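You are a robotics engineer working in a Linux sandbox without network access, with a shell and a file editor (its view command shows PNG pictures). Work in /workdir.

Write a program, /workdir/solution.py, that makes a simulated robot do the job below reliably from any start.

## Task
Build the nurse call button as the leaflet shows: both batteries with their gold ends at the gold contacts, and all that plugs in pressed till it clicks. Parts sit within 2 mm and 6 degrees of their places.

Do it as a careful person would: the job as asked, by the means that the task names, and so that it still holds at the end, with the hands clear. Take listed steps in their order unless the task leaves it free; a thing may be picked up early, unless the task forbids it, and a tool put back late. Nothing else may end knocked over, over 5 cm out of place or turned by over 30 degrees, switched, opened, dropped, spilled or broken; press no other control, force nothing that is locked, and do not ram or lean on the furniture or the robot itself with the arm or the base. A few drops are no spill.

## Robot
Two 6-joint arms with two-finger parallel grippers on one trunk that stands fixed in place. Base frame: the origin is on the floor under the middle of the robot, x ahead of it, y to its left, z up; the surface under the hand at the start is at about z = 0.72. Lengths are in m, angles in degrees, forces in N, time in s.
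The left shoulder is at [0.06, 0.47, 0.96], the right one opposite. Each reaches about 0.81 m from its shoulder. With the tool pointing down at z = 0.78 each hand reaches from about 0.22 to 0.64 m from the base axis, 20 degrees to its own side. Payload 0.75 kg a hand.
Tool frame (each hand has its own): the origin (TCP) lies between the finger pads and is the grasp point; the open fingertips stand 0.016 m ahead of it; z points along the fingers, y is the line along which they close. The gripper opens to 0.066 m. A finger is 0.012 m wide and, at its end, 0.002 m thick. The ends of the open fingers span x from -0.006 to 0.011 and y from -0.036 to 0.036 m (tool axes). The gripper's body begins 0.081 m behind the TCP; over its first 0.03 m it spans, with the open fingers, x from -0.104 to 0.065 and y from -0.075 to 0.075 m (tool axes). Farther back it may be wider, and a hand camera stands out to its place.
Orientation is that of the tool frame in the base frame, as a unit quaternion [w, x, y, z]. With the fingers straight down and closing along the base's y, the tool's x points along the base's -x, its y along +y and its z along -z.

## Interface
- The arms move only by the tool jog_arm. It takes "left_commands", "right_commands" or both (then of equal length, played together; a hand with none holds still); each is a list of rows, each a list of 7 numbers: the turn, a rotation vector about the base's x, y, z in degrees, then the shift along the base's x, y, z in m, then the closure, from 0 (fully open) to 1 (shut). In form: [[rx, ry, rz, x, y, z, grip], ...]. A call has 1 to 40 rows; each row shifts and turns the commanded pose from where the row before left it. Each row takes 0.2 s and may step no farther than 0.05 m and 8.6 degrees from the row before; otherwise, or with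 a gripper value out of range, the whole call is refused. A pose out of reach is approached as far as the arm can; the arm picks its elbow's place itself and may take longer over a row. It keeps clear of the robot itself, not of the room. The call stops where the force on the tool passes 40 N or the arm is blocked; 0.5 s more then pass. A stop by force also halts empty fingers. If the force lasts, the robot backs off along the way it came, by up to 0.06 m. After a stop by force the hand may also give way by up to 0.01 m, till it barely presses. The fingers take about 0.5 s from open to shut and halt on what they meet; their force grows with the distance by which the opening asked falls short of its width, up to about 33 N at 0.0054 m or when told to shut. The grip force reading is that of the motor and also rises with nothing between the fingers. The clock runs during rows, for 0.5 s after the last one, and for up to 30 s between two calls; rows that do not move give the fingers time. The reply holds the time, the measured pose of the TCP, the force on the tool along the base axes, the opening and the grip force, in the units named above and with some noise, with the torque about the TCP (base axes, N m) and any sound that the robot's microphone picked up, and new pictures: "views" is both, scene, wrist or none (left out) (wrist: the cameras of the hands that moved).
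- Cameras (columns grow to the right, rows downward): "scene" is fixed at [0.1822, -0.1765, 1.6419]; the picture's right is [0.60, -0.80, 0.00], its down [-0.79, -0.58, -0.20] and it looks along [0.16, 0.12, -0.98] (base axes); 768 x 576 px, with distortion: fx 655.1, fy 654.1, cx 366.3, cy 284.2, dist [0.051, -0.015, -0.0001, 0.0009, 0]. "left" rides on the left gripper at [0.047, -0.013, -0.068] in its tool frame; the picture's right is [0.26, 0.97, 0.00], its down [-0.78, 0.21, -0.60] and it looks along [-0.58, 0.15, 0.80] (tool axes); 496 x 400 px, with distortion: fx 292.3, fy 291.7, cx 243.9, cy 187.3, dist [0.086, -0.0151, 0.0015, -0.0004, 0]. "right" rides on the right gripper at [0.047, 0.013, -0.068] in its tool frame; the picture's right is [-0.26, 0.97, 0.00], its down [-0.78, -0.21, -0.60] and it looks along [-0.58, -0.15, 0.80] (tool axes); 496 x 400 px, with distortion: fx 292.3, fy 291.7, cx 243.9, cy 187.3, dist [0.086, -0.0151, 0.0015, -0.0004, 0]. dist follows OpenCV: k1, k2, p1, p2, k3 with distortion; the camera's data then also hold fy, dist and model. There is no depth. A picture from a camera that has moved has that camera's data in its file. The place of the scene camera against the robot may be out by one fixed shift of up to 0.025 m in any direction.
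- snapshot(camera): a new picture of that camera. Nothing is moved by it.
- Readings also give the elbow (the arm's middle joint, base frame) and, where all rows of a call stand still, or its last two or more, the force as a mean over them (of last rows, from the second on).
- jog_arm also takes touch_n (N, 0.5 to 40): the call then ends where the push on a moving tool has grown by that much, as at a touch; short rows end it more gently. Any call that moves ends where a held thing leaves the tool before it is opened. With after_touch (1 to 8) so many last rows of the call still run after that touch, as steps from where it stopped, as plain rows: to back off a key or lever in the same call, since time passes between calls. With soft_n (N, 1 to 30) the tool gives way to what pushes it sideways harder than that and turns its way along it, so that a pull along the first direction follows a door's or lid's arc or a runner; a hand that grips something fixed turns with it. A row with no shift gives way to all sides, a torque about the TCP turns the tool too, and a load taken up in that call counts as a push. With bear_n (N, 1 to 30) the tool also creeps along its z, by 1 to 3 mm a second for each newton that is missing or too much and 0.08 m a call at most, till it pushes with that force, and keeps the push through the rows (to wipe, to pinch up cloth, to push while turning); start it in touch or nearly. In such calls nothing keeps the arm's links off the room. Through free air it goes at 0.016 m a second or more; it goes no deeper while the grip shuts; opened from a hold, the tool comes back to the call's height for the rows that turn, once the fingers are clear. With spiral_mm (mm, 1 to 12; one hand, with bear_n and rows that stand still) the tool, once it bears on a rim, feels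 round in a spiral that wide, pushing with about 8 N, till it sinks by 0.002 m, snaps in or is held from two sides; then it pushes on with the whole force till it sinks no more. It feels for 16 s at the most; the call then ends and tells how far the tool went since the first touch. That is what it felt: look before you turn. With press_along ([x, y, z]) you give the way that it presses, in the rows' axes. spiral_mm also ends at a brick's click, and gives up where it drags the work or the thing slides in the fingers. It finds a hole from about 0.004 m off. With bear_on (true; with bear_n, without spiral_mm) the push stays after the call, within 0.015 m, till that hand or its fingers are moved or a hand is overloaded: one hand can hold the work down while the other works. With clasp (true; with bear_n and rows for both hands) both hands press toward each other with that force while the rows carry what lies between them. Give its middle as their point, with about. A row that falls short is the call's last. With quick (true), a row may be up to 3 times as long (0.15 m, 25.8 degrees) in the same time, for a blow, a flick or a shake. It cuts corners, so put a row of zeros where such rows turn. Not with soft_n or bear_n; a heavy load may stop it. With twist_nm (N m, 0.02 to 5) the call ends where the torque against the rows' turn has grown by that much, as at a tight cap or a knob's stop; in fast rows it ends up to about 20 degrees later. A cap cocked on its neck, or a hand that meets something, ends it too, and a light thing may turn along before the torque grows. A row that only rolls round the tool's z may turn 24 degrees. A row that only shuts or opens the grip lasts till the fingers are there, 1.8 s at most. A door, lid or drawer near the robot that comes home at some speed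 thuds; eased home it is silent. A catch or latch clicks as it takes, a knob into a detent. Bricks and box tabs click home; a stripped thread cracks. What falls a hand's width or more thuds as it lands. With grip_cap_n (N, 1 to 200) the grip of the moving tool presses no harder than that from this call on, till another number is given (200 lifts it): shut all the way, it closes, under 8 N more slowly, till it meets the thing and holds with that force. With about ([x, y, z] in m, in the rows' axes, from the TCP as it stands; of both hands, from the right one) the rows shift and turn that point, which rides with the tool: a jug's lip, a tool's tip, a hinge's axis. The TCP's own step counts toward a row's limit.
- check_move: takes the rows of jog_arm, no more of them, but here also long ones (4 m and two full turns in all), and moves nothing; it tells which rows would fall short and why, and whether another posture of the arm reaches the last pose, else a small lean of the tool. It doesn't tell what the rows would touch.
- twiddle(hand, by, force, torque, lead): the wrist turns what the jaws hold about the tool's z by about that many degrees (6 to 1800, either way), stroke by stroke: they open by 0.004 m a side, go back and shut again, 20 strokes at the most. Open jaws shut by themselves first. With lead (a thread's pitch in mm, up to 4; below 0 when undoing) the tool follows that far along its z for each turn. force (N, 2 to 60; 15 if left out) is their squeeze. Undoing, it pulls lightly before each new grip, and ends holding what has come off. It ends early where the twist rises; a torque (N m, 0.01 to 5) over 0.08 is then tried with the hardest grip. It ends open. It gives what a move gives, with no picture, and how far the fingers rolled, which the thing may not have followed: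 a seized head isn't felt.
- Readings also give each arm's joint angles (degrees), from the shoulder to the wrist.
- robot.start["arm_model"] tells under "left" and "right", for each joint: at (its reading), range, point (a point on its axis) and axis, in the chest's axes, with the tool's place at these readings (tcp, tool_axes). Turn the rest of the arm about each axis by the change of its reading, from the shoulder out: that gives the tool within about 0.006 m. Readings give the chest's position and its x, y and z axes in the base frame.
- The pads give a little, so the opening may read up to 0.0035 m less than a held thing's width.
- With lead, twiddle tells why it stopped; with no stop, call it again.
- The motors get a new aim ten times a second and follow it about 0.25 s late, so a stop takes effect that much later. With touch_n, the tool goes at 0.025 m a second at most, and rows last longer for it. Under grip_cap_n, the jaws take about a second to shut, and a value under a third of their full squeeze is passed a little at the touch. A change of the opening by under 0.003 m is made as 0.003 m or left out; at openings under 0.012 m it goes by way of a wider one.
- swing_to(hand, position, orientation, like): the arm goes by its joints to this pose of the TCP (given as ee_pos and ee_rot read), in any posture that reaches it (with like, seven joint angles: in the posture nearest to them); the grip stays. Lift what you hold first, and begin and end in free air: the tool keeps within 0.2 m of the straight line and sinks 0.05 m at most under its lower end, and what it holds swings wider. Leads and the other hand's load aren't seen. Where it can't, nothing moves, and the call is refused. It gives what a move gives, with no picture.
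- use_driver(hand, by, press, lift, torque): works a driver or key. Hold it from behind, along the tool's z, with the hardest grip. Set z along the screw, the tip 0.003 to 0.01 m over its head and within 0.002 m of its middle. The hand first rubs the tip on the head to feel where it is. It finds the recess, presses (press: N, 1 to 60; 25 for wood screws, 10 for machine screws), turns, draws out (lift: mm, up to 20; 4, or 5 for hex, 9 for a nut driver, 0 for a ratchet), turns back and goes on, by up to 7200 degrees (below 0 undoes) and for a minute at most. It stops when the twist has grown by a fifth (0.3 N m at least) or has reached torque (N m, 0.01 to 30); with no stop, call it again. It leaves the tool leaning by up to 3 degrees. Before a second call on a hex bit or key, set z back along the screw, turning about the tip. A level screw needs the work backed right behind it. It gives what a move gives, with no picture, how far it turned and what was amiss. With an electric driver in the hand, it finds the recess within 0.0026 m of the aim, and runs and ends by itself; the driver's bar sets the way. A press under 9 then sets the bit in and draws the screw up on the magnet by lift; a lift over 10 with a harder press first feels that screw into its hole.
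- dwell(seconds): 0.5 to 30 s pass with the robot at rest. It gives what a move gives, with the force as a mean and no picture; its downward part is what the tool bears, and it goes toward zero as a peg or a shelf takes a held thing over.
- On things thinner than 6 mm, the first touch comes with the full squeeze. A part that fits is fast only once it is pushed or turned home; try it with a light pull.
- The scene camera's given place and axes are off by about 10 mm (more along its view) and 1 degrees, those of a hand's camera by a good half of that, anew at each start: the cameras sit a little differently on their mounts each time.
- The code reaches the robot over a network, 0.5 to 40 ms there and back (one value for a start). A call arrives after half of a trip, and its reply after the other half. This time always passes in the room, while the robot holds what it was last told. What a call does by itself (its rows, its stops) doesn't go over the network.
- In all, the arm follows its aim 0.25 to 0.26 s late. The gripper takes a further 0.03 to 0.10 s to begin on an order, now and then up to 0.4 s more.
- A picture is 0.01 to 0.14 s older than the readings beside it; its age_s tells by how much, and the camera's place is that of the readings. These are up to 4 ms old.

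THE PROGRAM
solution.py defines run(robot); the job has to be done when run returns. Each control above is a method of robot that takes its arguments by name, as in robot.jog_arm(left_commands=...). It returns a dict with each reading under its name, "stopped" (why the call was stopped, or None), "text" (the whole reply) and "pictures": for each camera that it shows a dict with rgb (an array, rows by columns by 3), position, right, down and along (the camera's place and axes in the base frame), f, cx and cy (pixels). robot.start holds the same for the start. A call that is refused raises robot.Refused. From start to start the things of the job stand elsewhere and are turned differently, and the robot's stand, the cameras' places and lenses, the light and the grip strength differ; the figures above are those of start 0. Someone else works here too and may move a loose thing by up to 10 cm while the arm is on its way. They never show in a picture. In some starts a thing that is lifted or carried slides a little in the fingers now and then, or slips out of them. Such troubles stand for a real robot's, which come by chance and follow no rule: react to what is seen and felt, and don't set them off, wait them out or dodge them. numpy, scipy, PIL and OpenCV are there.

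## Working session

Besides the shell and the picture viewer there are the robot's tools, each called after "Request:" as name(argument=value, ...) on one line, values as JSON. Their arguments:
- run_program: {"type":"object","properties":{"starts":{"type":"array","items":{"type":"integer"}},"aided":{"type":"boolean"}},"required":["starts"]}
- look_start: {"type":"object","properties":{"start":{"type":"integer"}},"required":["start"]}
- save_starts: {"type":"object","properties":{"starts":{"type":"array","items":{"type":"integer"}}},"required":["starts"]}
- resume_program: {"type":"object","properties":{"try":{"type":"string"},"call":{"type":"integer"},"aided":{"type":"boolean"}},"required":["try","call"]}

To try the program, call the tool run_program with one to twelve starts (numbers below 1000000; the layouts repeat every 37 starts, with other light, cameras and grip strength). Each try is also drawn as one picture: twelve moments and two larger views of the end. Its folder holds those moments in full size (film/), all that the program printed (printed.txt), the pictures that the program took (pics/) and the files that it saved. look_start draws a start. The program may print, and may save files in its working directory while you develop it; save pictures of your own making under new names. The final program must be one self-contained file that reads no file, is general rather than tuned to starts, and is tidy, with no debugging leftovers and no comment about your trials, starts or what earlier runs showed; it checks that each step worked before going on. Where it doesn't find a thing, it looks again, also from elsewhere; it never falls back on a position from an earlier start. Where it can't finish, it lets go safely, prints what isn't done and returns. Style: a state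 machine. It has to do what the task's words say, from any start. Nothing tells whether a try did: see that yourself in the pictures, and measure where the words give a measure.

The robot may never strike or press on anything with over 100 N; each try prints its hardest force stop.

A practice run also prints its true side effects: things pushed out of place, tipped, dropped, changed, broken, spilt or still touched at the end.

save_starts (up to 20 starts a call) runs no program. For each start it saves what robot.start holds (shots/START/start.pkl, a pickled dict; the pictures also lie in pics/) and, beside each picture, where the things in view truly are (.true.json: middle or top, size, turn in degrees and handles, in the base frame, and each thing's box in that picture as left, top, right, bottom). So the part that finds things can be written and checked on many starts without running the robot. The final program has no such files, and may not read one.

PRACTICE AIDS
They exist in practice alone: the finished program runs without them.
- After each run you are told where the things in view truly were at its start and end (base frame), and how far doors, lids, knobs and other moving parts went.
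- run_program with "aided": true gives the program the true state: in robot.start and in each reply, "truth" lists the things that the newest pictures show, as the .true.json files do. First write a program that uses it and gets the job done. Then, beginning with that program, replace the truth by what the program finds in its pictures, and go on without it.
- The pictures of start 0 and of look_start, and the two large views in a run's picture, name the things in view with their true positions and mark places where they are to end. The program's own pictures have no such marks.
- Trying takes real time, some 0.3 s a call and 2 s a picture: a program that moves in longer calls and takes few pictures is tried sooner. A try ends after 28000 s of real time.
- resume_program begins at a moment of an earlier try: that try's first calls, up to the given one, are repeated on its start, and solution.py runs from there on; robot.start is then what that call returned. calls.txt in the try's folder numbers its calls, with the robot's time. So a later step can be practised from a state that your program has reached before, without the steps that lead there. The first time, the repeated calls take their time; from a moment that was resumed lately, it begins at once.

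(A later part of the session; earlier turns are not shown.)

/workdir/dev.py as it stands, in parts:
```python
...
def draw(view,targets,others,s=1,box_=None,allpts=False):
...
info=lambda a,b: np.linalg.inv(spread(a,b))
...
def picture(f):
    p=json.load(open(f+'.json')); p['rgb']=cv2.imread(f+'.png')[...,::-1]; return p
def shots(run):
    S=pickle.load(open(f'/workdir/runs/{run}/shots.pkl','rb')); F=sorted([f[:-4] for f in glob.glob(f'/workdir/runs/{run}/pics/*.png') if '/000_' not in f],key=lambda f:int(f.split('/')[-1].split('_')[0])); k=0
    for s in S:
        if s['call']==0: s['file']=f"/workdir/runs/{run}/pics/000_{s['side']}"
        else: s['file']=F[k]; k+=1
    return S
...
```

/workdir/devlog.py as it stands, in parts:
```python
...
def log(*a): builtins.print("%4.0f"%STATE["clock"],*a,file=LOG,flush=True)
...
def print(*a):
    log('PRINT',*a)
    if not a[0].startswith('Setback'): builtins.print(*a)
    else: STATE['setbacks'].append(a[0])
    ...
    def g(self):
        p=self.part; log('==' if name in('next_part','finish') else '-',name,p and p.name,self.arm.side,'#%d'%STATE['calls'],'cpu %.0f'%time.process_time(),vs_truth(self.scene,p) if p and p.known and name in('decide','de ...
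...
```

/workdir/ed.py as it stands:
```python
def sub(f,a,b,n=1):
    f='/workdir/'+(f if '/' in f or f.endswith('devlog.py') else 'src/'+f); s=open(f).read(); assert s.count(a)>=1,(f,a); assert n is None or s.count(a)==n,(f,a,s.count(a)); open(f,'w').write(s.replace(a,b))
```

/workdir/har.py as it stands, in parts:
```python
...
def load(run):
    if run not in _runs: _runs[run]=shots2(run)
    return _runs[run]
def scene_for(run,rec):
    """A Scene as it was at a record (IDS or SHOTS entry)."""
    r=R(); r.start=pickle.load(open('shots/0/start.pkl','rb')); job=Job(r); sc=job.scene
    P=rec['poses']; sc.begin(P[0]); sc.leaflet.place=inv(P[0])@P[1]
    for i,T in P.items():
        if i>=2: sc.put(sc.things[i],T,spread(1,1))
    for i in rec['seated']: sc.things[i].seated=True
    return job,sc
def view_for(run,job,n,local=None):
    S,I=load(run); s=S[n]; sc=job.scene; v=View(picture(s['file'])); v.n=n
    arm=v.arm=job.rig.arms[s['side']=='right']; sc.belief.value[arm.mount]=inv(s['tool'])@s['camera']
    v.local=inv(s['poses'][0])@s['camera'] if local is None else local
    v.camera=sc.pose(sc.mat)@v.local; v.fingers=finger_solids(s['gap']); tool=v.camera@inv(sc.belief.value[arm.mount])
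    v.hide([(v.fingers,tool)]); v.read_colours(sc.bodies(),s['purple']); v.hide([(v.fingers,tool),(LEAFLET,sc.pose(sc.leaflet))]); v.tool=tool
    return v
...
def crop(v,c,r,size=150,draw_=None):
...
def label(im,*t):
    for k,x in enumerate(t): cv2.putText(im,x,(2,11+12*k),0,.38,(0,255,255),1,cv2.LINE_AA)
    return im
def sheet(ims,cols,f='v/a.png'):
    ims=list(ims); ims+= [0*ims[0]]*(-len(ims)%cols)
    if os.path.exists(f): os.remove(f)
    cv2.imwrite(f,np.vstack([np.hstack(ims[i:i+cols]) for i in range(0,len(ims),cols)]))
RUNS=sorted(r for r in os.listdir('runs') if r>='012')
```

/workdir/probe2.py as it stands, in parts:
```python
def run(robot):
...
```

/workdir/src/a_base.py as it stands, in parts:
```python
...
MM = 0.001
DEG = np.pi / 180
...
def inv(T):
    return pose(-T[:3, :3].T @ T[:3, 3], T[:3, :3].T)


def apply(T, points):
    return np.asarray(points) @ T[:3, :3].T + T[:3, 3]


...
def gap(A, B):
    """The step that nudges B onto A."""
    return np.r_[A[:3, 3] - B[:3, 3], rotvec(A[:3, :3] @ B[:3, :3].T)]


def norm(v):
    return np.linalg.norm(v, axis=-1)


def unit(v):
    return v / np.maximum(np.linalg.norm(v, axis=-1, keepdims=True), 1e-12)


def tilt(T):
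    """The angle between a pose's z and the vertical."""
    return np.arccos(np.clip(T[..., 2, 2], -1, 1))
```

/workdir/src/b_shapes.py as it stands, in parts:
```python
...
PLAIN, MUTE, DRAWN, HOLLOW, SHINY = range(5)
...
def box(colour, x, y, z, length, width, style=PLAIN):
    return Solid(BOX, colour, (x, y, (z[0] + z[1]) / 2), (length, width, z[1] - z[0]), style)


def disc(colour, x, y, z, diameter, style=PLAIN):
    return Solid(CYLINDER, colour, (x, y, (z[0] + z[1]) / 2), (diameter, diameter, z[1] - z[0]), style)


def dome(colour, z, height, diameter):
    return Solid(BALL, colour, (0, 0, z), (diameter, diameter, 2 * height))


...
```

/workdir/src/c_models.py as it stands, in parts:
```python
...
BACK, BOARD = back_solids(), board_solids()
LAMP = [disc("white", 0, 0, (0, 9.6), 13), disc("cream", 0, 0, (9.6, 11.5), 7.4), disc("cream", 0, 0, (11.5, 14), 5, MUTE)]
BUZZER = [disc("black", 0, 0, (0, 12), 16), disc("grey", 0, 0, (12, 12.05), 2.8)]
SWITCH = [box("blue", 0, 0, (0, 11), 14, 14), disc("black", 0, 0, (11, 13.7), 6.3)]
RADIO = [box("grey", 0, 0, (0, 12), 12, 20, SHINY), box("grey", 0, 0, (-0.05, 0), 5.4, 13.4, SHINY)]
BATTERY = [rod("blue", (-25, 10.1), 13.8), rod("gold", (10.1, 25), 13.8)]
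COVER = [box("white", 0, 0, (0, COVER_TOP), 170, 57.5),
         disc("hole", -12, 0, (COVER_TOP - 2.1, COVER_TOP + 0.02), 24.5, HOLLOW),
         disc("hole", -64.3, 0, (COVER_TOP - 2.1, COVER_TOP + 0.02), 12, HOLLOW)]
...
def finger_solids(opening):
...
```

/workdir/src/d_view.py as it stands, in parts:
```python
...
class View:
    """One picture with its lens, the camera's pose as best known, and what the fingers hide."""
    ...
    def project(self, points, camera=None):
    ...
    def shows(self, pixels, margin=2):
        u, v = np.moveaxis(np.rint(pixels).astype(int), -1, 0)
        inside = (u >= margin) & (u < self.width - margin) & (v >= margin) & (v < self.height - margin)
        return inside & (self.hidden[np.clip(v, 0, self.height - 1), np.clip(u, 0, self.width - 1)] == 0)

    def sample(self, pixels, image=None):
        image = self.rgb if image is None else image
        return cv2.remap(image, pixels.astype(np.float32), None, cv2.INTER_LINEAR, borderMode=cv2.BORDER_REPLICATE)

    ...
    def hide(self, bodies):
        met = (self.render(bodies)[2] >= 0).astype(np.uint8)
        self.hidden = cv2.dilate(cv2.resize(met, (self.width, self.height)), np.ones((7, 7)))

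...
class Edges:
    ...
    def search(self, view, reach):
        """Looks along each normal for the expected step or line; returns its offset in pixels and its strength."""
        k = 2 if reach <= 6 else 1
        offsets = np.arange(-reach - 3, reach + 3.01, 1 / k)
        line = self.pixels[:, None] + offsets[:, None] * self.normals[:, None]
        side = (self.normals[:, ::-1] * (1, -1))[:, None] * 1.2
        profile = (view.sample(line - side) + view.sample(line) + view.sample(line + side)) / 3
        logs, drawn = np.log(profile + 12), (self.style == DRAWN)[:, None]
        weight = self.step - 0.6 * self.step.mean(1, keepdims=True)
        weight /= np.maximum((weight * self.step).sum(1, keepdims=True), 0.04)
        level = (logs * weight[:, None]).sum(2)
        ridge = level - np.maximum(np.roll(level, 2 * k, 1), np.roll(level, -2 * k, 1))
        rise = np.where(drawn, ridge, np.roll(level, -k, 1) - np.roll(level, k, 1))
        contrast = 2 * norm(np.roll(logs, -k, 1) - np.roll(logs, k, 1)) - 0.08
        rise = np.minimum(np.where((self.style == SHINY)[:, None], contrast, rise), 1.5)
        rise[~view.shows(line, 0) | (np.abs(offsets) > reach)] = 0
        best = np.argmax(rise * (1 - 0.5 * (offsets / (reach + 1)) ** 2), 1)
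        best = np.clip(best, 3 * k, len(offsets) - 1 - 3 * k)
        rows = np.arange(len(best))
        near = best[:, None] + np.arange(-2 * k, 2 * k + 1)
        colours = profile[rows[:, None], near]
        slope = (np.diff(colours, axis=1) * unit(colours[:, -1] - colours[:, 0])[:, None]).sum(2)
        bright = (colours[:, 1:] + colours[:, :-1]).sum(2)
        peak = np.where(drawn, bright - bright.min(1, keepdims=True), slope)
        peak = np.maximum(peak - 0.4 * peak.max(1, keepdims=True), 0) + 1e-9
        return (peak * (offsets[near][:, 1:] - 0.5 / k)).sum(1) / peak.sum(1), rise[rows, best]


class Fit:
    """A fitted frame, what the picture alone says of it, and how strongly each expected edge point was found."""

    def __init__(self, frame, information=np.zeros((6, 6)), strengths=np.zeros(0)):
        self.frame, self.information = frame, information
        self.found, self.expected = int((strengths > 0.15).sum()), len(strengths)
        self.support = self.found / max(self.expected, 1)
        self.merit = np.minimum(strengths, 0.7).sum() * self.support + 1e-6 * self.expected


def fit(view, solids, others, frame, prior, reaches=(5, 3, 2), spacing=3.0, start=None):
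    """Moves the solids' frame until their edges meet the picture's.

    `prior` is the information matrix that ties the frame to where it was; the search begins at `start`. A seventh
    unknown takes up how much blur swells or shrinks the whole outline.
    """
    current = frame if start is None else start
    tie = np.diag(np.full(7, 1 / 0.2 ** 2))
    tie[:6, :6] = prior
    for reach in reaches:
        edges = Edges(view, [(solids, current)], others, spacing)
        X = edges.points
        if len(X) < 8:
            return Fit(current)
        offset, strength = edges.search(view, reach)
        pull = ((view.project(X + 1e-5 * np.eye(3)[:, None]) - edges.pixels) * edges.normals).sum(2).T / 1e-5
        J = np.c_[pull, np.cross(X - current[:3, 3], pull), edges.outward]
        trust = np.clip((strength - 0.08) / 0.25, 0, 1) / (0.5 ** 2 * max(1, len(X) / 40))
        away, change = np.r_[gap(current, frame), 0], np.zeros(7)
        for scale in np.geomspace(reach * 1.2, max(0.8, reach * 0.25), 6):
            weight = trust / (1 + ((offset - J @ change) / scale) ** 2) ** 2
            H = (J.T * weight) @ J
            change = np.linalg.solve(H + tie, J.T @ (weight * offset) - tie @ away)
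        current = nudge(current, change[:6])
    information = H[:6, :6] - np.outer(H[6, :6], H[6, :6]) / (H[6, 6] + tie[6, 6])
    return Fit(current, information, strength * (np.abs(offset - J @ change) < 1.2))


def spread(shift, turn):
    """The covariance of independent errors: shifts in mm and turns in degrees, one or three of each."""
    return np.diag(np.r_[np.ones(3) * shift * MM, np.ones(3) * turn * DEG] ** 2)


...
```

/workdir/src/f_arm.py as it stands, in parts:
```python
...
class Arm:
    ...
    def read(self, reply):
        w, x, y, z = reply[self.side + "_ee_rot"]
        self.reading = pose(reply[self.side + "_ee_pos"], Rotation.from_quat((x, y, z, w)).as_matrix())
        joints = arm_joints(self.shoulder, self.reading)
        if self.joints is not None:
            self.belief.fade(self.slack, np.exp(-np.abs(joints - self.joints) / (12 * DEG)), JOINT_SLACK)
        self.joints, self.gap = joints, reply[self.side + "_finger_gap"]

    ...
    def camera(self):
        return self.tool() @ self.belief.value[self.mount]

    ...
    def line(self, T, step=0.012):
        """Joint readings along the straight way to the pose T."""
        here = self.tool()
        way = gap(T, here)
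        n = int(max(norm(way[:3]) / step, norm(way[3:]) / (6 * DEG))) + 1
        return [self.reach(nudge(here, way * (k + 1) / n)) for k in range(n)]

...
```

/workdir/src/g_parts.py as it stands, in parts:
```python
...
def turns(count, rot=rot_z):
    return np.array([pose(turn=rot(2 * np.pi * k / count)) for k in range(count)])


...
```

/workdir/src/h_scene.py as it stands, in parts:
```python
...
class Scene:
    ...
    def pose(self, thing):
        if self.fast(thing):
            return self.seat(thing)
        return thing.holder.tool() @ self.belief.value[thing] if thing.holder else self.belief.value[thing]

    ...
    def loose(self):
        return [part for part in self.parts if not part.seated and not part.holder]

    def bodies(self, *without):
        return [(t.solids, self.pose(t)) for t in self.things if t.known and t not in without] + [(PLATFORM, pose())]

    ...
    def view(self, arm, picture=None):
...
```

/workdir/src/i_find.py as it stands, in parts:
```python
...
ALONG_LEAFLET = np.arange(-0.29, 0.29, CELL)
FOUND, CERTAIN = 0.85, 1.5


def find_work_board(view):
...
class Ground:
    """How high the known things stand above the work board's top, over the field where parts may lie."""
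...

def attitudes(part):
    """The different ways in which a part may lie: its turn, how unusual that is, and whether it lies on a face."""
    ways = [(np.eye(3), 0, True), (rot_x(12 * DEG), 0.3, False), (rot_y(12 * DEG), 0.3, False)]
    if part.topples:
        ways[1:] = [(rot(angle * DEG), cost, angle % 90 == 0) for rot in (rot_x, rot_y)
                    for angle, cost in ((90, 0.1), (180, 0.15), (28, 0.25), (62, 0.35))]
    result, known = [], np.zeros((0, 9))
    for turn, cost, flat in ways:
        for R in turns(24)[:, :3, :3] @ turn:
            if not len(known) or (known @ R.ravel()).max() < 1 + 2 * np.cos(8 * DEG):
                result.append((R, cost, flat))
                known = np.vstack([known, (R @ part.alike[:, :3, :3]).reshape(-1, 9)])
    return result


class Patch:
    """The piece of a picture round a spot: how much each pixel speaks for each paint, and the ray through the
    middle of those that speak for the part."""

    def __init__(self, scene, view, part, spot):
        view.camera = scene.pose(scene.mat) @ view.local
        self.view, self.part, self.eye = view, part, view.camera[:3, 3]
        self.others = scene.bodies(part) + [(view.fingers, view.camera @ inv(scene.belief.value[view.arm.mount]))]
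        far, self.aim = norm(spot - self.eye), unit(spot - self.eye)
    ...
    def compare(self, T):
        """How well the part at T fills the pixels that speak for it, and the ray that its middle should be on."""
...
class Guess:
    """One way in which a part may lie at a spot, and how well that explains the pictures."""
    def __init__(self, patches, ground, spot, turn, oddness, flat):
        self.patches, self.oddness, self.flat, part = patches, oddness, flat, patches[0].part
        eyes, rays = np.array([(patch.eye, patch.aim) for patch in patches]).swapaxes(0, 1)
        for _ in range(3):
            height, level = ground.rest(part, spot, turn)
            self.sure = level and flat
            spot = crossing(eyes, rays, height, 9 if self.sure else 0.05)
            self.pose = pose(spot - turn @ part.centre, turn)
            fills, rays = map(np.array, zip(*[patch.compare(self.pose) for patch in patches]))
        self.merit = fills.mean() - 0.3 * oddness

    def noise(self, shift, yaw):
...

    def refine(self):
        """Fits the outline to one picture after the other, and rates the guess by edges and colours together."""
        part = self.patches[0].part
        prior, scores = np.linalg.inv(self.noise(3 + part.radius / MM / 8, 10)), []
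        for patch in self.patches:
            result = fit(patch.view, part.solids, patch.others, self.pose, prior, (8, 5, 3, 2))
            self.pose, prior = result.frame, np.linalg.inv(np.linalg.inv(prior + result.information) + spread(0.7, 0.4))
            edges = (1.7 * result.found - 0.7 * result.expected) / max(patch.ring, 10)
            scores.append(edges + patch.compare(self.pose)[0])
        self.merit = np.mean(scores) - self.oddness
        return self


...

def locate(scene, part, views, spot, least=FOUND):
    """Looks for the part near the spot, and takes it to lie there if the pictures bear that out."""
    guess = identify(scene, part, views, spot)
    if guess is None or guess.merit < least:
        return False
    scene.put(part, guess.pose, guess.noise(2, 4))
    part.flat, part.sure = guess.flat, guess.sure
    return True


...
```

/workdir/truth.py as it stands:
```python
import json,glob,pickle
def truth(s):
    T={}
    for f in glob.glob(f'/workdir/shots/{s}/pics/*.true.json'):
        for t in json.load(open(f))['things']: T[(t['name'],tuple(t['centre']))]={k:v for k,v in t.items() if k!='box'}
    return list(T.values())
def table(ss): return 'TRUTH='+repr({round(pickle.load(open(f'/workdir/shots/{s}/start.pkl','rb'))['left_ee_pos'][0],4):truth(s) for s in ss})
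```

View /workdir/v/a.png

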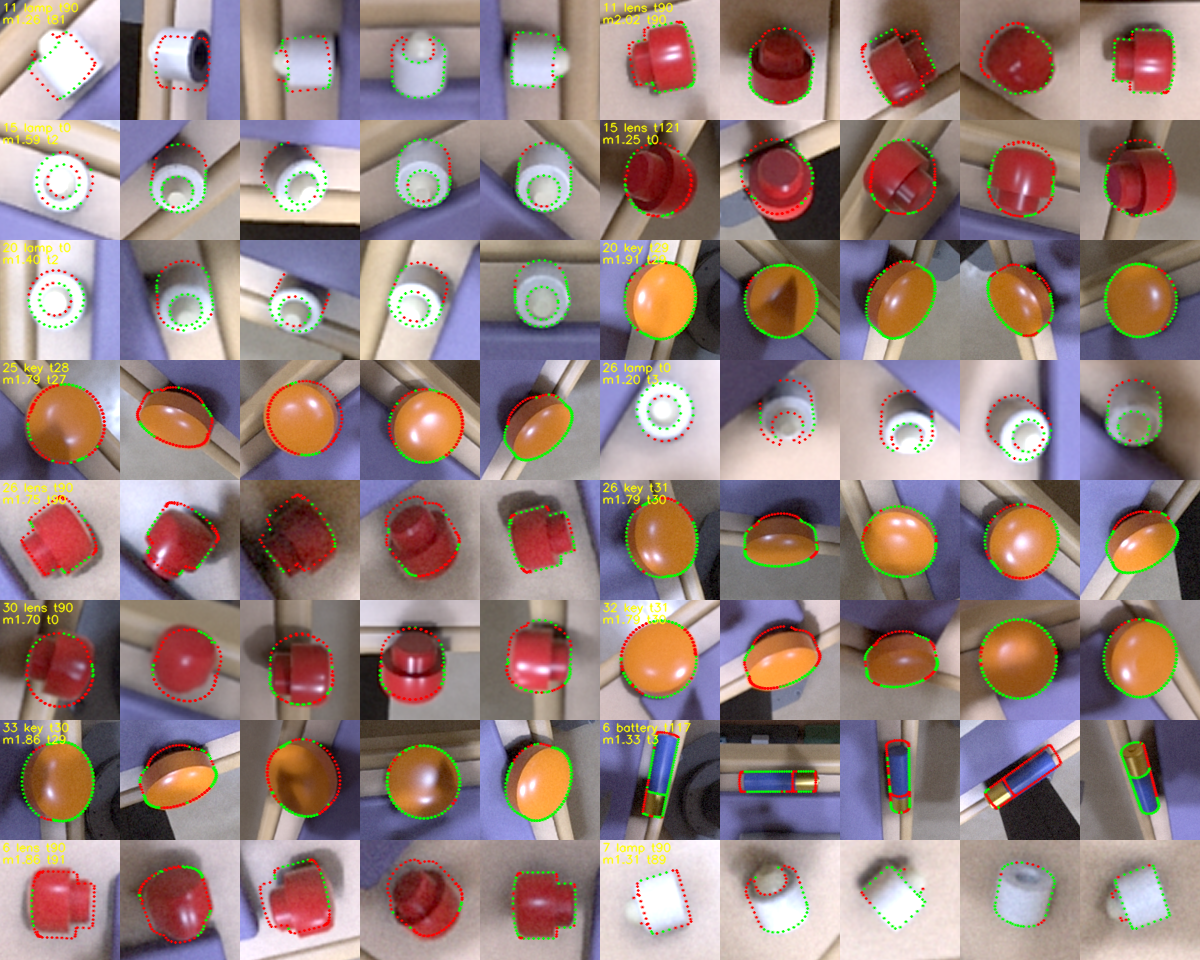

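```bash
cd /workdir && cat > e1.py <<'EOF'
from ed import sub
sub('d_view.py','''        side = (self.normals[:, ::-1] * (1, -1))[:, None] * 1.2
        profile = (view.sample(line - side) + view.sample(line) + view.sample(line + side)) / 3
        logs, drawn = np.log(profile + 12), (self.style == DRAWN)[:, None]
''','''        drawn, shiny = (self.style == DRAWN)[:, None], (self.style == SHINY)[:, None]
        side = (self.normals[:, ::-1] * (1, -1) * np.where(shiny, 1.5, 0.7))[:, None]
        strips = np.array([view.sample(line + side * step) for step in range(-2, 3)])
        profile = strips.mean(0)
        logs = np.log(profile + 12)
''')
sub('d_view.py','''        contrast = 2 * norm(np.roll(logs, -k, 1) - np.roll(logs, k, 1)) - 0.08
        rise = np.minimum(np.where((self.style == SHINY)[:, None], contrast, rise), 1.5)
''','''        along = norm(np.log((strips[3] + strips[4] + 24) / (strips[0] + strips[1] + 24)))
        contrast = 2.4 * norm(np.roll(logs, -k, 1) - np.roll(logs, k, 1)) - 1.2 * along - 0.03
        rise = np.minimum(np.where(shiny, contrast, rise), 1.5)
''')
sub('c_models.py','''RADIO = [box("grey", 0, 0, (0, 12), 12, 20, SHINY), box("grey", 0, 0, (-0.05, 0), 5.4, 13.4, SHINY)]''','''RADIO = [box("grey", 0, 0, (0, 12), 12, 20, SHINY)]''')
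s=open('src/i_find.py').read()
a=s.index('def attitudes'); b=s.index('class Patch')
s=s[:a]+'''def attitudes(part):
    """The different ways in which a part may lie: its turns, how unusual they are, and whether it lies on a face."""
    ways = {0: 0, 12: 0.3}
    if part.topples:
        ways = {0: 0, 90: 0.15, 28: 0.25, 62: 0.3} | ({} if part.shiny else {180: 0.15, 118: 0.3, 152: 0.3})
    alike = SPINS_OF_RADIO @ part.alike[:, None] if part.shiny else part.alike
    known = np.zeros((0, 9))
    for angle, oddness in ways.items():
        fresh = []
        for R in (spin @ rot(angle * DEG) for rot in (rot_x, rot_y) for spin in turns(24)[:, :3, :3]):
            if not len(known) or (known @ R.ravel()).max() < 1 + 2 * np.cos(8 * DEG):
                fresh.append(R)
                known = np.vstack([known, (R @ alike[..., :3, :3]).reshape(-1, 9)])
        yield fresh, oddness, angle % 90 == 0


'''+s[b:]
s=s.replace('''FOUND, CERTAIN = 0.85, 1.5
''','''FOUND, CERTAIN = 0.85, 1.5
SPINS_OF_RADIO = pose(RADIO[0].frame[:3, 3]) @ turns(4, rot_y) @ pose(-RADIO[0].frame[:3, 3])
''')
a=s.index('        prior, scores = np.linalg.inv(self.noise(3'); b=s.index('def locate')
s=s[:a]+'''        prior, scores, self.poses = np.linalg.inv(self.noise(3 + part.radius / MM / 8, 10)), [], []
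        for patch in self.patches:
            result = fit(patch.view, part.solids, patch.others, self.pose, prior, (8, 5, 3, 2))
            self.pose, prior = result.frame, np.linalg.inv(np.linalg.inv(prior + result.information) + spread(0.9, 0.4))
            edges = (1.7 * result.found - 0.7 * result.expected) / max(patch.ring, 10)
            scores.append(edges + patch.compare(self.pose)[0])
            self.poses.append(self.pose)
        self.merit = np.mean(scores) - self.oddness / len(scores)
        return self

    def face_socket(self):
        """The radio's four long faces have the same outline: turns it so that its foot is the face that shows a
        dark socket, or else the lowest one that no picture shows to be blank."""
        signs = [[socket_sign(patch.view, T @ spin) for patch, T in zip(self.patches, self.poses)] for spin in SPINS_OF_RADIO]
        self.pose = self.pose @ SPINS_OF_RADIO[np.argmax(np.sum(signs, 1) + 0.2 * (self.pose @ SPINS_OF_RADIO)[:, 2, 2])]
        self.signs = signs


def socket_sign(view, T):
    """From -1 to 1, how much a picture speaks for a socket in the foot of a radio at T: by a dark dip both along
    and across that face."""
    facing = -unit(view.camera[:3, 3] - T[:3, 3]) @ T[:3, 2]
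    x, y = np.meshgrid(np.arange(-4.5, 4.6, 0.5), np.arange(-8.5, 8.6, 0.5))
    pixels = view.project(apply(T, np.stack([x, y, 0 * x], -1) * MM))
    if facing < 0.3 or not view.shows(pixels).all():
        return 0
    level = np.log(view.sample(pixels).mean(2) + 8)
    dips = [min(line[:4].max(), line[-4:].max()) - line[3:-3].min() for line in (level[8:-8].mean(0), level[:, 6:-6].mean(1))]
    return np.clip(min(dips) / 0.15 - 1, -1, 1) * min(facing / 0.6, 1)


def identify(scene, part, views, spot):
    """The best guess at how the part lies near the spot, or None if its colours are not there."""
    patches = [patch for patch in (Patch(scene, view, part, spot) for view in views) if patch.mass > 8]
    if not patches:
        return None
    ground, chosen = Ground(scene, part, *[other for other in scene.loose() if other.topples]), []
    for choices, *kind in attitudes(part):
        guesses = sorted((Guess(patches, ground, spot, turn, *kind) for turn in choices), key=lambda guess: -guess.merit)
        chosen += [guess.refine() for guess in guesses[:len(patches) + 1]]
    best = max((guess.refine() for guess in sorted(chosen, key=lambda guess: guess.merit)[-4:]), key=lambda guess: guess.merit)
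    if part.shiny:
        best.face_socket()
    best.chosen = chosen
    return best


'''+s[b:]
s=s.replace("self.merit = fills.mean() - 0.3 * oddness","self.merit = fills.mean()")
open('src/i_find.py','w').write(s)
EOF
python e1.py && cat > t6.py <<'EOF'
from har import *
from multiprocessing import Pool
def one(run):
    S,I=load(run); out=[]
    for r in I:
        if 'set' not in r or len(r['views'])<5: continue
        job,sc=scene_for(run,r); p=sc.things[r['part']]; t=r['set']
        if len(sys.argv)>1 and p.name not in sys.argv[1:]: continue
        V=[view_for(run,job,n,local) for n,local in r['views']]; o=f"{run[9:]:>2} {p.name:7} t{t['tilt']:<3}"
        for sel in ((0,),(0,1,3),(0,2,4)):
            t0=time.process_time(); g=identify(sc,p,[V[k] for k in sel],r['spot']+(.003,-.002,.001))
            if g is None: o+=' | none'; continue
            alt=[h for h in g.chosen if abs(tilt(h.pose)-tilt(g.pose))>20*DEG]; alt=max(alt,key=lambda h:h.merit) if alt and not p.shiny else None
            bad=abs(tilt(g.pose)/DEG-t['tilt'])>12 and p.name!='battery'
            o+=' | %s t%-3.0f m%.2f e%.0f'%('XX' if bad else '  ',tilt(g.pose)/DEG,g.merit,norm(apply(g.pose,p.centre)-r['spot'])/MM)+(' (t%-3.0f %.2f)'%(tilt(alt.pose)/DEG,alt.merit-g.merit) if alt else '')+(' %s'%np.sum(g.signs,1).round(1) if p.shiny else '')
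        out.append(o+' %.1fs'%(time.process_time()-t0))
    return out
with Pool(2) as P: print('\n'.join(sorted(sum(P.map(one,[r for r in RUNS if r.startswith('015')],1),[]),key=lambda l:l[3:])))
EOF
OMP_NUM_THREADS=1 python t6.py
```

```text
 6 battery t117 |    t0   m1.50 e5 |    t1   m1.25 e5 |    t0   m1.29 e2 (t27  -1.37) 0.7s
25 key     t28  | XX t1   m1.96 e2 (t28  -0.00) |    t27  m1.96 e4 (t146 -0.57) |    t27  m1.99 e3 (t137 -0.55) 1.8s
20 key     t29  |    t27  m1.97 e0 (t153 -0.06) |    t28  m2.06 e1 (t152 -0.26) |    t28  m2.08 e1 (t152 -0.28) 1.6s
33 key     t30  |    t28  m1.90 e2 (t152 -0.18) |    t27  m2.03 e2 (t152 -0.38) |    t29  m2.03 e3 (t151 -0.25) 1.9s
26 key     t31  |    t30  m1.89 e1 (t151 -0.09) |    t29  m1.94 e1 (t151 -0.30) |    t30  m1.99 e0 (t150 -0.22) 1.5s
32 key     t31  | XX t4   m2.09 e5 (t34  -0.19) |    t31  m2.03 e1 (t143 -0.36) |    t32  m1.96 e1 (t149 -0.34) 1.6s
20 lamp    t0   |    t3   m1.57 e4 (t152 -0.67) |    t3   m1.35 e1 (t132 -0.48) |    t3   m1.52 e1 (t169 -0.29) 0.9s
15 lamp    t0   |    t3   m1.58 e3 (t176 -0.34) |    t3   m1.63 e1 (t179 -0.41) |    t3   m1.61 e1 (t176 -0.41) 1.2s
26 lamp    t0   |    t3   m1.65 e5 (t151 -0.51) |    t4   m1.46 e3 (t160 -0.34) |    t4   m1.16 e2 (t169 -0.26) 1.1s
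 7 lamp    t90  |    t89  m1.58 e4 (t180 -0.76) |    t89  m1.38 e2 (t153 -0.26) |    t88  m1.45 e3 (t141 -0.67) 0.9s
11 lamp    t90  | XX t76  m1.10 e2 (t106 -0.24) | XX t152 m1.20 e2 (t77  -0.01) |    t80  m1.39 e1 (t129 -0.30) 1.6s
15 lens    t121 | XX t135 m1.98 e5 (t158 -0.37) | XX t140 m1.77 e3 (t31  -0.36) |    t127 m2.09 e3 (t28  -0.52) 1.5s
26 lens    t90  |    t89  m1.70 e2 (t16  -0.39) |    t90  m2.03 e2 (t172 -0.52) |    t89  m1.66 e2 (t11  -0.27) 1.6s
 6 lens    t90  |    t89  m1.73 e0 (t0   -0.36) |    t88  m1.95 e2 (t0   -0.35) |    t90  m1.82 e2 (t4   -0.50) 1.3s
11 lens    t90  |    t91  m1.84 e2 (t116 -0.01) |    t91  m2.18 e1 (t1   -0.05) |    t91  m1.89 e2 (t1   -0.24) 1.4s
30 lens    t90  | XX t48  m1.74 e9 (t8   -0.26) | XX t1   m1.97 e3 (t90  -0.00) |    t91  m1.46 e3 (t15  -0.09) 1.4s
11 radio   t0   |    t0   m2.07 e3 [ 0.  0. -1.  0.] |    t1   m1.81 e3 [ 0.  0. -3.  0.] |    t1   m1.48 e3 [ 0.  -0.8 -2.9 -0.8] 1.2s
30 radio   t0   |    t1   m1.80 e1 [ 0.  0. -1.  0.] |    t0   m1.47 e2 [ 0.  0. -3.  0.] |    t0   m1.66 e3 [ 0.  -0.9 -2.9 -0.7] 0.8s
20 radio   t0   |    t2   m1.93 e3 [ 0.  0. -1.  0.] |    t1   m1.62 e3 [ 0.  0. -3.  0.] |    t2   m1.87 e3 [ 0.  -0.8 -3.  -0.8] 0.8s
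15 radio   t0   |    t3   m1.97 e1 [ 0.  0. -1.  0.] |    t1   m1.84 e1 [ 0.  0. -3.  0.] |    t1   m1.81 e1 [ 0.  -0.9 -3.  -0.7] 1.2s
 6 radio   t0   |    t4   m1.89 e3 [ 0.  0. -1.  0.] |    t2   m1.81 e3 [ 0.  0. -3.  0.] |    t2   m1.38 e4 [ 0.  -0.8 -2.9 -0.9] 0.9s
26 radio   t0   | XX t56  m0.77 e32 [ 0.  -0.8  0.   0. ] | XX t75  m-0.20 e23 [ 0.  0.  0. -1.] |    t11  m0.27 e32 [ 0.  0. -2.  0.] 0.4s
29 radio   t180 |    t175 m1.88 e4 [0. 0. 1. 0.] |    t177 m1.58 e1 [0.  0.  1.9 0. ] |    t177 m1.62 e2 [ 0.  -0.8  3.  -0.8] 0.8s
 1 radio   t39  |    t41  m1.45 e2 [ 0.  0. -1.  0.] |    t39  m1.75 e2 [ 0.  0. -2.  0.] |    t39  m1.69 e2 [ 0.  -0.9 -2.9 -0.8] 1.0s
32 radio   t90  | XX t1   m1.85 e1 [ 0.   0.  -0.9  0. ] | XX t1   m1.83 e1 [ 0.   0.  -2.6  0. ] |    t91  m1.48 e2 [ 0.  -0.6 -2.6  1. ] 1.2s
33 radio   t90  | XX t3   m1.66 e1 [ 0.  0. -1.  0.] |    t89  m1.59 e2 [ 0.   0.  -2.9  0.7] |    t93  m1.65 e2 [ 0.   0.5 -2.9  0. ] 0.8s
 7 radio   t90  | XX t5   m1.54 e3 [ 0.  0. -1.  0.] | XX t2   m1.43 e2 [ 0.   0.  -2.8  0. ] |    t91  m1.35 e2 [ 0.  -0.8 -2.7  0.7] 0.8s
25 radio   t90  | XX t71  m0.80 e20 [ 0.   0.  -0.5  0. ] |    t88  m1.52 e2 [ 0.  -0.7 -2.8  0.8] | XX t1   m1.57 e2 [ 0.   0.  -2.9  0. ] 0.8s
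```

```bash
cd /workdir && cat > t7.py <<'EOF'
from har import *
ims=[]
for run,name,sel in (('015_start30','lens',(0,1,3)),('015_start30','lens',(0,2,4)),('015_start11','lens',(0,1,3)),('015_start15','lens',(0,1,3)),('015_start11','lamp',(0,1,3))):
    S,I=load(run)
    for r in I:
        job,sc=scene_for(run,r) if 'set' in r else (0,0)
        if not job or sc.things[r['part']].name!=name: continue
        p=sc.things[r['part']]; V=[view_for(run,job,*r['views'][k]) for k in sel]; g=identify(sc,p,V,r['spot'])
        tr=max([h for h in g.chosen if abs(tilt(h.pose)/DEG-r['set']['tilt'])<12],key=lambda h:h.merit)
        for h in (tr,max([h for h in g.chosen if abs(tilt(h.pose)/DEG-r['set']['tilt'])>15],key=lambda h:h.merit)):
            for pa,T in zip(h.patches,h.poses):
                f=fit(pa.view,p.solids,pa.others,T,info(.01,.01),(2,))
                ims.append(label(crop(pa.view,r['spot'],p.radius*1.5,200,((p.solids,T),pa.others)),'t%.0f m%.2f s%d'%(tilt(T)/DEG,h.merit,h.sure),'%d/%d r%.0f f%.2f'%(f.found,f.expected,pa.ring,pa.compare(T)[0]),str(((apply(T,p.centre)-r['spot'])/MM).round())))
sheet(ims,6)
EOF
python t7.py
```

```text
Traceback (most recent call last):
  File "/workdir/t7.py", line 9, in <module>
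    tr=max([h for h in g.chosen if abs(tilt(h.pose)/DEG-r['set']['tilt'])<12],key=lambda h:h.merit)
ValueError: max() iterable argument is empty
```

View /workdir/v/a.png

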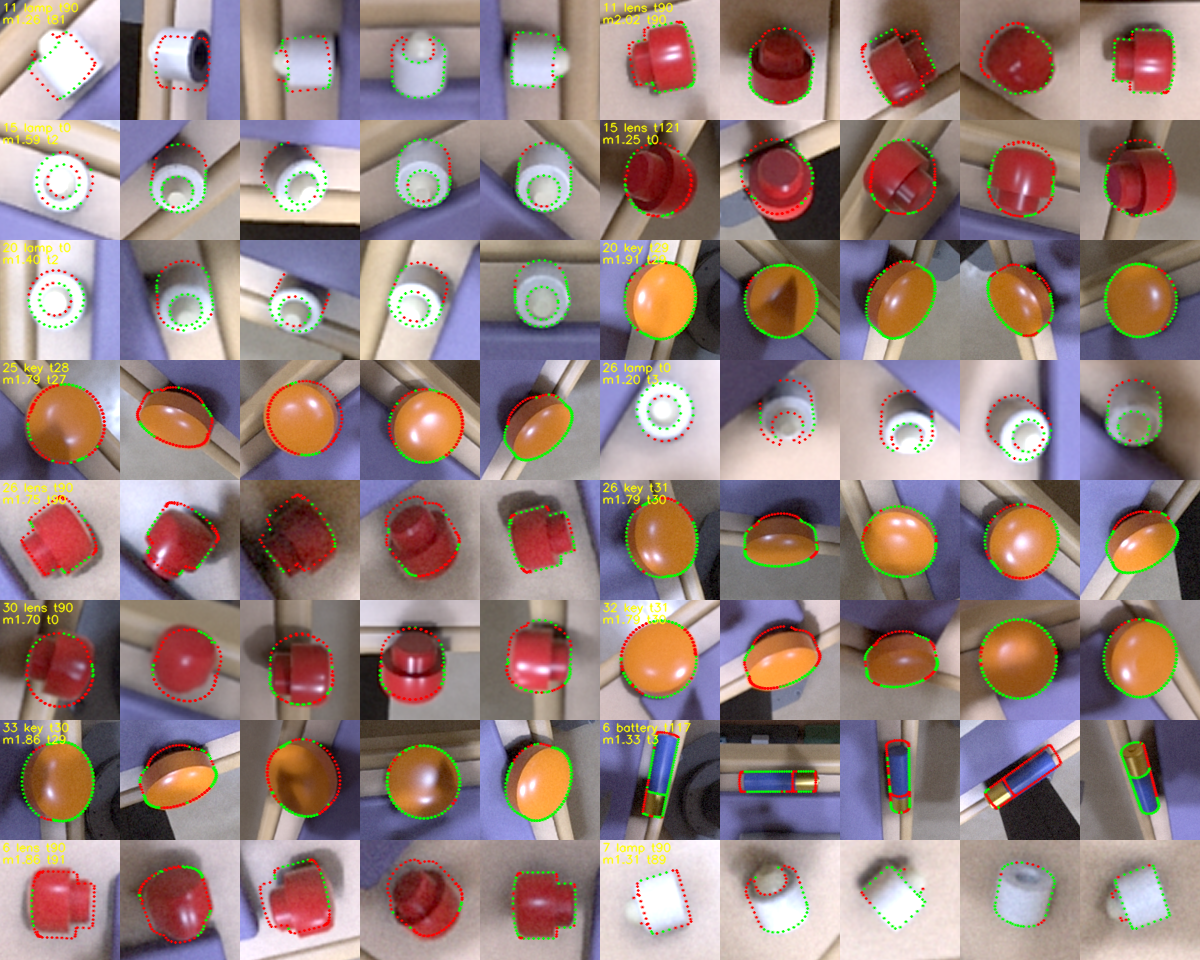

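```bash
cd /workdir && rm v/a.png; sed -i "s/tr=max(\[h for h in g.chosen if abs(tilt(h.pose)\/DEG-r\['set'\]\['tilt'\])<12\],key=lambda h:h.merit)/tr=max(g.chosen,key=lambda h:h.merit-max(abs(tilt(h.pose)\/DEG-r['set']['tilt'])-12,0))/" t7.py && python t7.py
```

```text
(no output)
```

View /workdir/v/a.png

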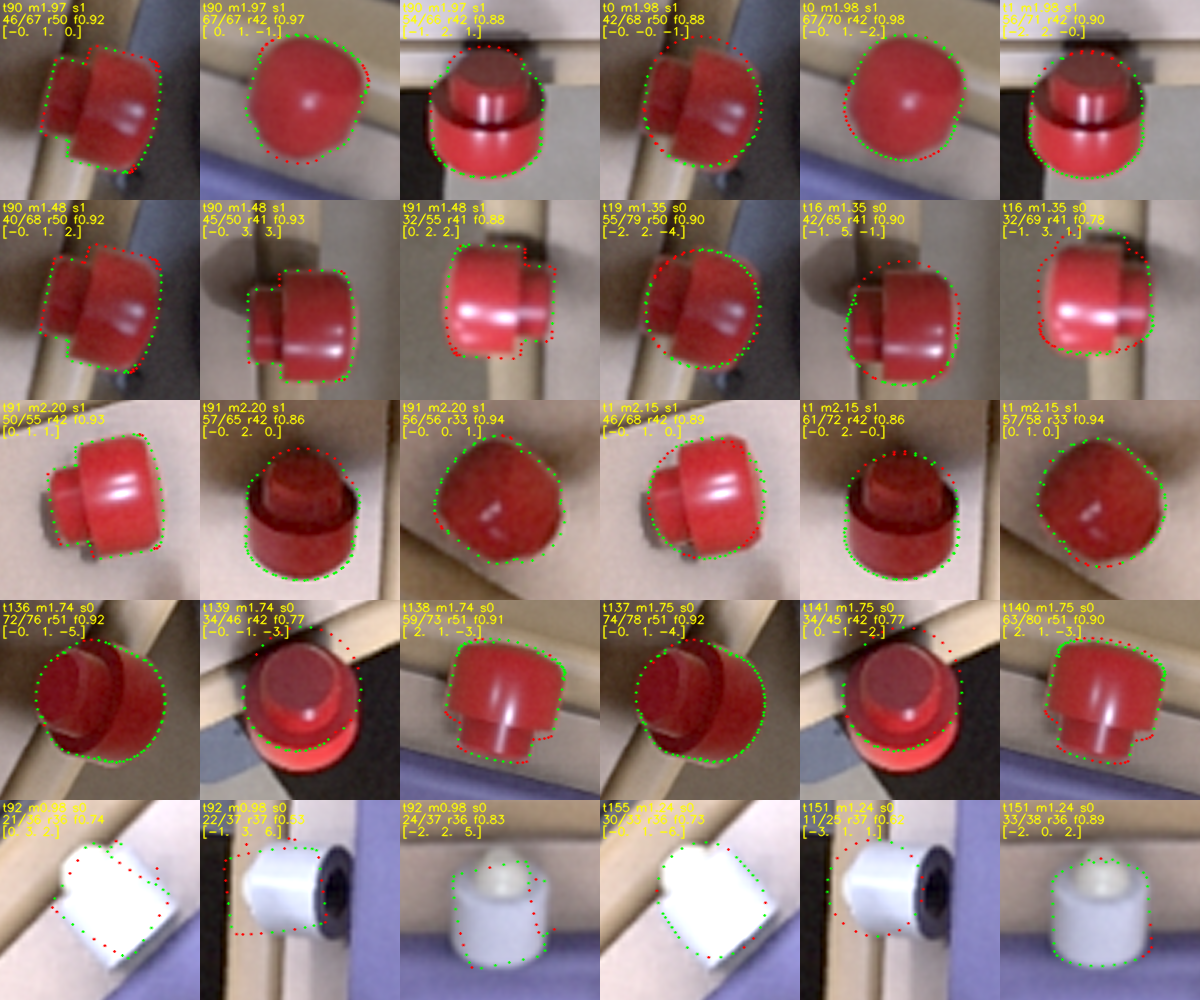

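```bash
cd /workdir && cat > e1.py <<'EOF'
from ed import sub
sub('d_view.py','''    """A fitted frame, what the picture alone says of it, and how strongly each expected edge point was found."""

    def __init__(self, frame, information=np.zeros((6, 6)), strengths=np.zeros(0)):
        self.frame, self.information = frame, information
''','''    """A fitted frame and what the picture alone says of it, rated by how strong the edge is at each expected point
    and by how many pixels it misses that point."""

    def __init__(self, frame, information=np.zeros((6, 6)), strengths=np.zeros(0), misses=np.zeros(0)):
        self.frame, self.information = frame, information
        self.agreement = (np.clip((strengths - 0.08) / 0.15, 0, 1) * (2.5 * np.exp(-(misses / 1.2) ** 2) - 1) - 0.5).sum()
        strengths = strengths * (np.abs(misses) < 1.2)
''')
sub('d_view.py','strength * (np.abs(offset - J @ change) < 1.2))','strength, offset - J @ change)')
sub('i_find.py','''(8, 5, 3, 2))
            self.pose, prior''','''(8, 5, 3, 3))
            self.pose, prior''')
sub('i_find.py','''            edges = (1.7 * result.found - 0.7 * result.expected) / max(patch.ring, 10)
            scores.append(edges + patch.compare(self.pose)[0])
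''','''            scores.append(result.agreement / max(patch.ring, 10) + patch.compare(self.pose)[0])
''')
sub('c_models.py','''disc("cream", 0, 0, (11.5, 14), 5, MUTE)]''','''disc("cream", 0, 0, (11.5, 14), 5, MUTE),
        disc("hole", 0, 0, (-0.05, 0), 6.5)]''')
EOF
python e1.py && cat > t8.py <<'EOF'
from har import *
from scipy.optimize import minimize
name=sys.argv[1]; data=[]
for run in [r for r in RUNS if r[:3] in('015',)]:
    S,I=load(run)
    for r in I:
        job,sc=scene_for(run,r) if 'set' in r else (0,0)
        if not job or sc.things[r['part']].name!=name or len(r['views'])<5: continue
        p=sc.things[r['part']]; V=[view_for(run,job,*v) for v in r['views']]; g=identify(sc,p,V,r['spot'])
        print(run,r['set']['tilt'],round(tilt(g.pose)/DEG),round(g.merit,2))
        if abs(tilt(g.pose)/DEG-r['set']['tilt'])<12: data+=[(pa,T) for pa,T in zip(g.patches,g.poses)]
M={'lens':(lambda a:[disc("red",0,0,(0,a[0]),a[1]),disc("red",0,0,(a[0],a[2]),18),dome("red",a[2],a[3]-a[2],17.9)],[5,12,13.7,17]),
   'key':(lambda a:[disc("orange",0,0,(0,a[0]),a[1]),disc("orange",0,0,(a[0],a[2]),36),dome("orange",a[2],a[3]-a[2],35.9)],[7,24,14,17]),
   'lamp':(lambda a:[disc("white",0,0,(0,a[0]),13),disc("cream",0,0,(a[0],a[2]),a[1]),dome("cream",a[2],a[3]-a[2],a[1]-.1),disc("hole",0,0,(-.05,0),a[4])],[9.6,7.4,10.5,14,6.5])}[name]
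def score(a):
    F=[fit(pa.view,M[0](a),pa.others,T,info(1.5,3),(3,3),spacing=1.5) for pa,T in data]; return sum(f.agreement for f in F)/sum(f.expected for f in F)
a=np.array(M[1],float); best=score(a); print(len(data),best)
for st in (1,.5,.25):
    for k in range(len(a)):
        for d in (st,-st):
            while True:
                b=a.copy(); b[k]+=d; s=score(b)
                if s>best+.002: a,best=b,s
                else: break
    print(a,best)
EOF
export OMP_NUM_THREADS=1; (python t8.py lens > v/l.txt &  python t8.py key > v/k.txt; wait; python t8.py lamp > v/m.txt); cat v/l.txt v/k.txt v/m.txt
```

```text
015_start11 90 90 1.62
015_start15 121 135 1.16
015_start26 90 90 1.37
015_start30 90 91 1.1
015_start6 90 91 1.43
20 0.5175587818072963
[ 5.  12.  13.7 17. ] 0.5175587818072963
[ 5.5 12.  13.7 17. ] 0.5312790400023845
[ 5.5  12.   13.95 17.  ] 0.538022128361017
015_start20 29 29 1.78
015_start25 28 27 1.7
015_start26 31 30 1.7
015_start32 31 31 1.58
015_start33 30 29 1.83
25 0.5985933597377326
[ 5. 22. 14. 16.] 0.6782105923200274
[ 5.5 22.  14.  15.5] 0.6880991080939529
[ 5.5 22.  14.  15.5] 0.6880991080939529
015_start11 90 79 0.78
015_start15 0 1 1.25
015_start20 0 2 1.06
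015_start26 0 0 0.93
015_start7 90 88 1.1
25 0.33002471470297184
[ 9.6  8.4 10.5 14.   6.5] 0.4094181472840107
[10.1  8.4 10.5 14.5  6.5] 0.4420635956426437
[10.1  8.4 10.5 14.5  6.5] 0.4420635956426437
```

```bash
cd /workdir && python - <<'EOF'
from truth import truth
for t in truth(0): print(t['name'],t['size'],t['foot_top_z'],t['centre'][2])
import pickle
S,I=pickle.load(open('runs/014_start10/shots.pkl','rb'))
for k,v in S[-1]['truth'].items(): print(k,[(t['size'],t['foot_top_z']) for t in v])
EOF
```

```text
circuit board [0.1, 0.036, 0.008] [0.737, 0.745] 0.741
signal lamp [0.013, 0.013, 0.014] [0.729, 0.743] 0.736
round buzzer [0.016, 0.016, 0.012] [0.729, 0.741] 0.735
push switch [0.014, 0.014, 0.014] [0.729, 0.743] 0.736
radio module [0.012, 0.02, 0.012] [0.729, 0.741] 0.735
battery cell [0.05, 0.014, 0.014] [0.728, 0.744] 0.736
battery cell [0.05, 0.014, 0.014] [0.728, 0.744] 0.736
call unit cover [0.17, 0.058, 0.027] [0.729, 0.756] 0.742
round call key [0.036, 0.036, 0.017] [0.729, 0.746] 0.737
lamp lens [0.018, 0.018, 0.017] [0.729, 0.746] 0.737
purple work board [0.58, 0.27, 0.017] [0.72, 0.737] 0.728
call unit back [0.17, 0.058, 0.02] [0.729, 0.749] 0.739
call button leaflet [0.42, 0.193, 0.265] [0.72, 0.985] 0.853
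leaflet [([0.42, 0.193, 0.265], [0.72, 0.985])]
cover [([0.17, 0.058, 0.027], [0.734, 0.761])]
switch [([0.014, 0.014, 0.014], [0.741, 0.755])]
lamp [([0.013, 0.013, 0.014], [0.741, 0.755])]
back [([0.17, 0.058, 0.02], [0.729, 0.749])]
key [([0.036, 0.036, 0.017], [0.756, 0.773])]
radio [([0.012, 0.02, 0.012], [0.741, 0.753])]
lens [([0.018, 0.018, 0.017], [0.756, 0.773])]
purple work board [([0.58, 0.27, 0.017], [0.72, 0.737])]
battery [([0.05, 0.014, 0.014], [0.737, 0.754]), ([0.05, 0.014, 0.014], [0.737, 0.754])]
circuit board [([0.1, 0.036, 0.008], [0.739, 0.747])]
buzzer [([0.016, 0.016, 0.012], [0.741, 0.754])]
```

```bash
cd /workdir && cat > t9.py <<'EOF'
from har import *
ims=[]
for run,ns in (('014_start0',(85,90,97,103)),('014_start10',(84,86))):
    S,I=load(run)
    for n in ns:
        job,sc=scene_for(run,S[n]); v=view_for(run,job,n); v.camera=S[n]['camera']
        ims.append(draw(v,[(COVER,sc.pose(sc.things[10]))],sc.bodies(sc.things[10]),1))
sheet(ims,3)
EOF
python t9.py
```

```text
(no output)
```

View /workdir/v/a.png

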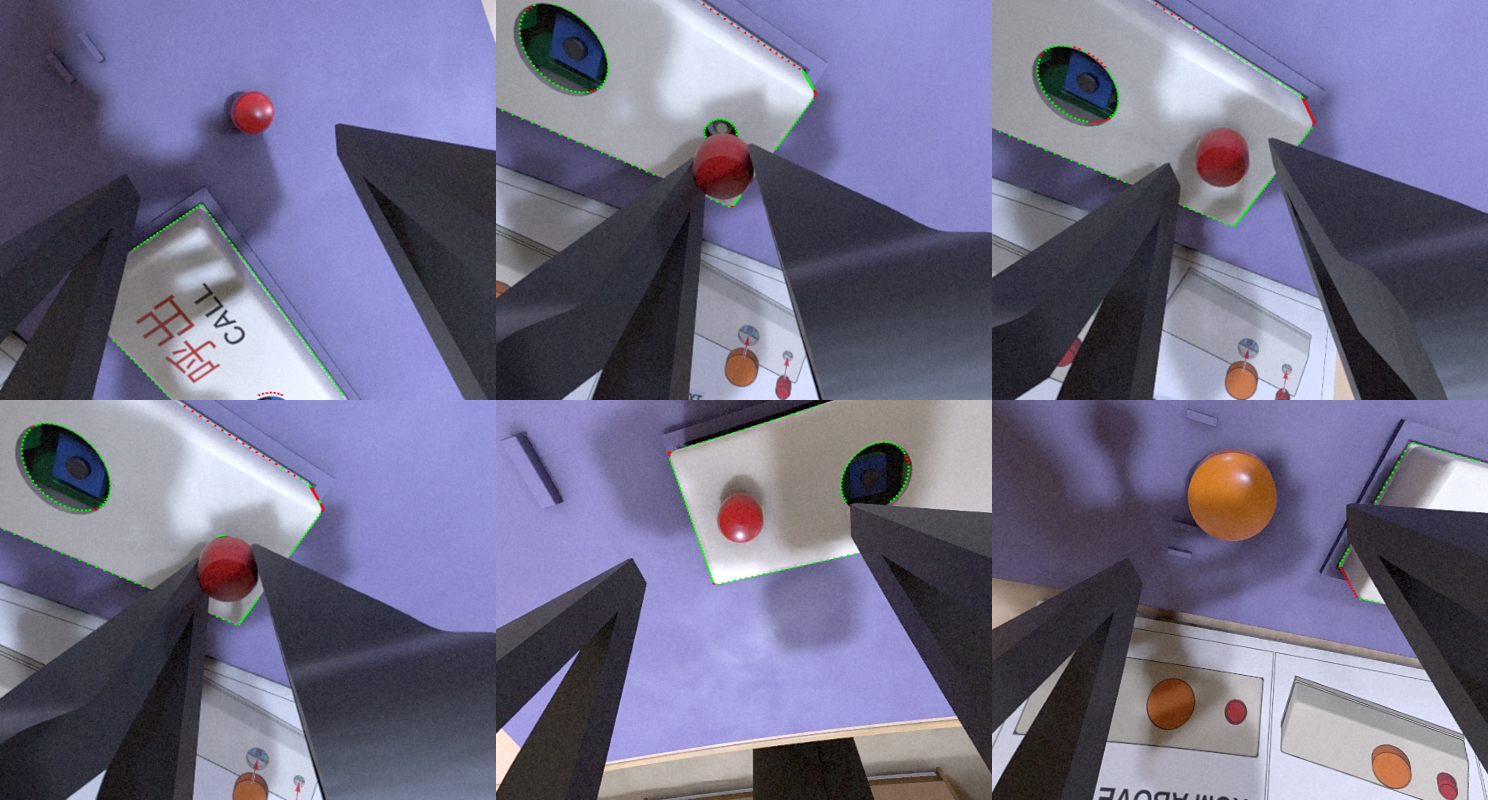

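```bash
cd /workdir && cat > t8.py <<'EOF'
from har import *
data=[]
for run in [r for r in RUNS if r[:3] in('014',)]:
    S,I=load(run)
    for n,s in enumerate(S):
        if not any(f[0]==10 and f[1] and f[2]>.75 for f in s['fits']): continue
        job,sc=scene_for(run,s); v=View(picture(s['file'])); v.camera=s['camera']; fg=(finger_solids(s['gap']),s['tool']); v.hide([fg]); p=sc.things[10]
        oth=sc.bodies(p)+[fg]; f=fit(v,COVER,oth,sc.pose(p),info(1.5,1),(3,3))
        if f.expected>120: data.append((v,oth,f.frame,10 in s['seated']))
data=data[::2]
def model(a): return [box("white",0,0,(0,27-a[0]),a[1],a[2]),box("white",0,0,(27-a[0],27),a[1]-2*a[0],a[2]-2*a[0]),
    disc("hole",a[3],0,(27-a[7],27.02),a[4],HOLLOW),disc("hole",a[5],0,(27-a[7],27.02),a[6],HOLLOW)]
def score(a,show=0):
    F=[fit(v,model(a),oth,T,info(1.5,1),(3,3),spacing=4) for v,oth,T,_ in data]
    if show: print('dz seated',np.mean([gap(f.frame,d[2])[:3] for f,d in zip(F,data) if d[3]],0)/MM)
    return sum(f.agreement for f in F)/sum(f.expected for f in F)
a=np.array([1.0,170,57.5,-12,24.5,-64.3,12,2.1]); best=score(a); print(len(data),best,score(a*(.01,1,1,1,1,1,1,1)))
for st in (.5,.25):
    for k in (0,2,3,4,5,6,7):
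        for d in (st,-st):
            while True:
                b=a.copy(); b[k]+=d; s=score(b)
                if s>best+.001: a,best=b,s
                else: break
    print(a,best)
score(a,1)
EOF
OMP_NUM_THREADS=1 python t8.py
```

```text
23 0.5998030612719987 0.7650017096383134
[  1.5 170.   57.5 -12.   24.  -63.8  12.    2.1] 0.6672154512293391
[  1.5  170.    57.5  -12.    24.   -63.8   12.     2.35] 0.6785784547538536
dz seated [0.07 0.16 1.54]
```

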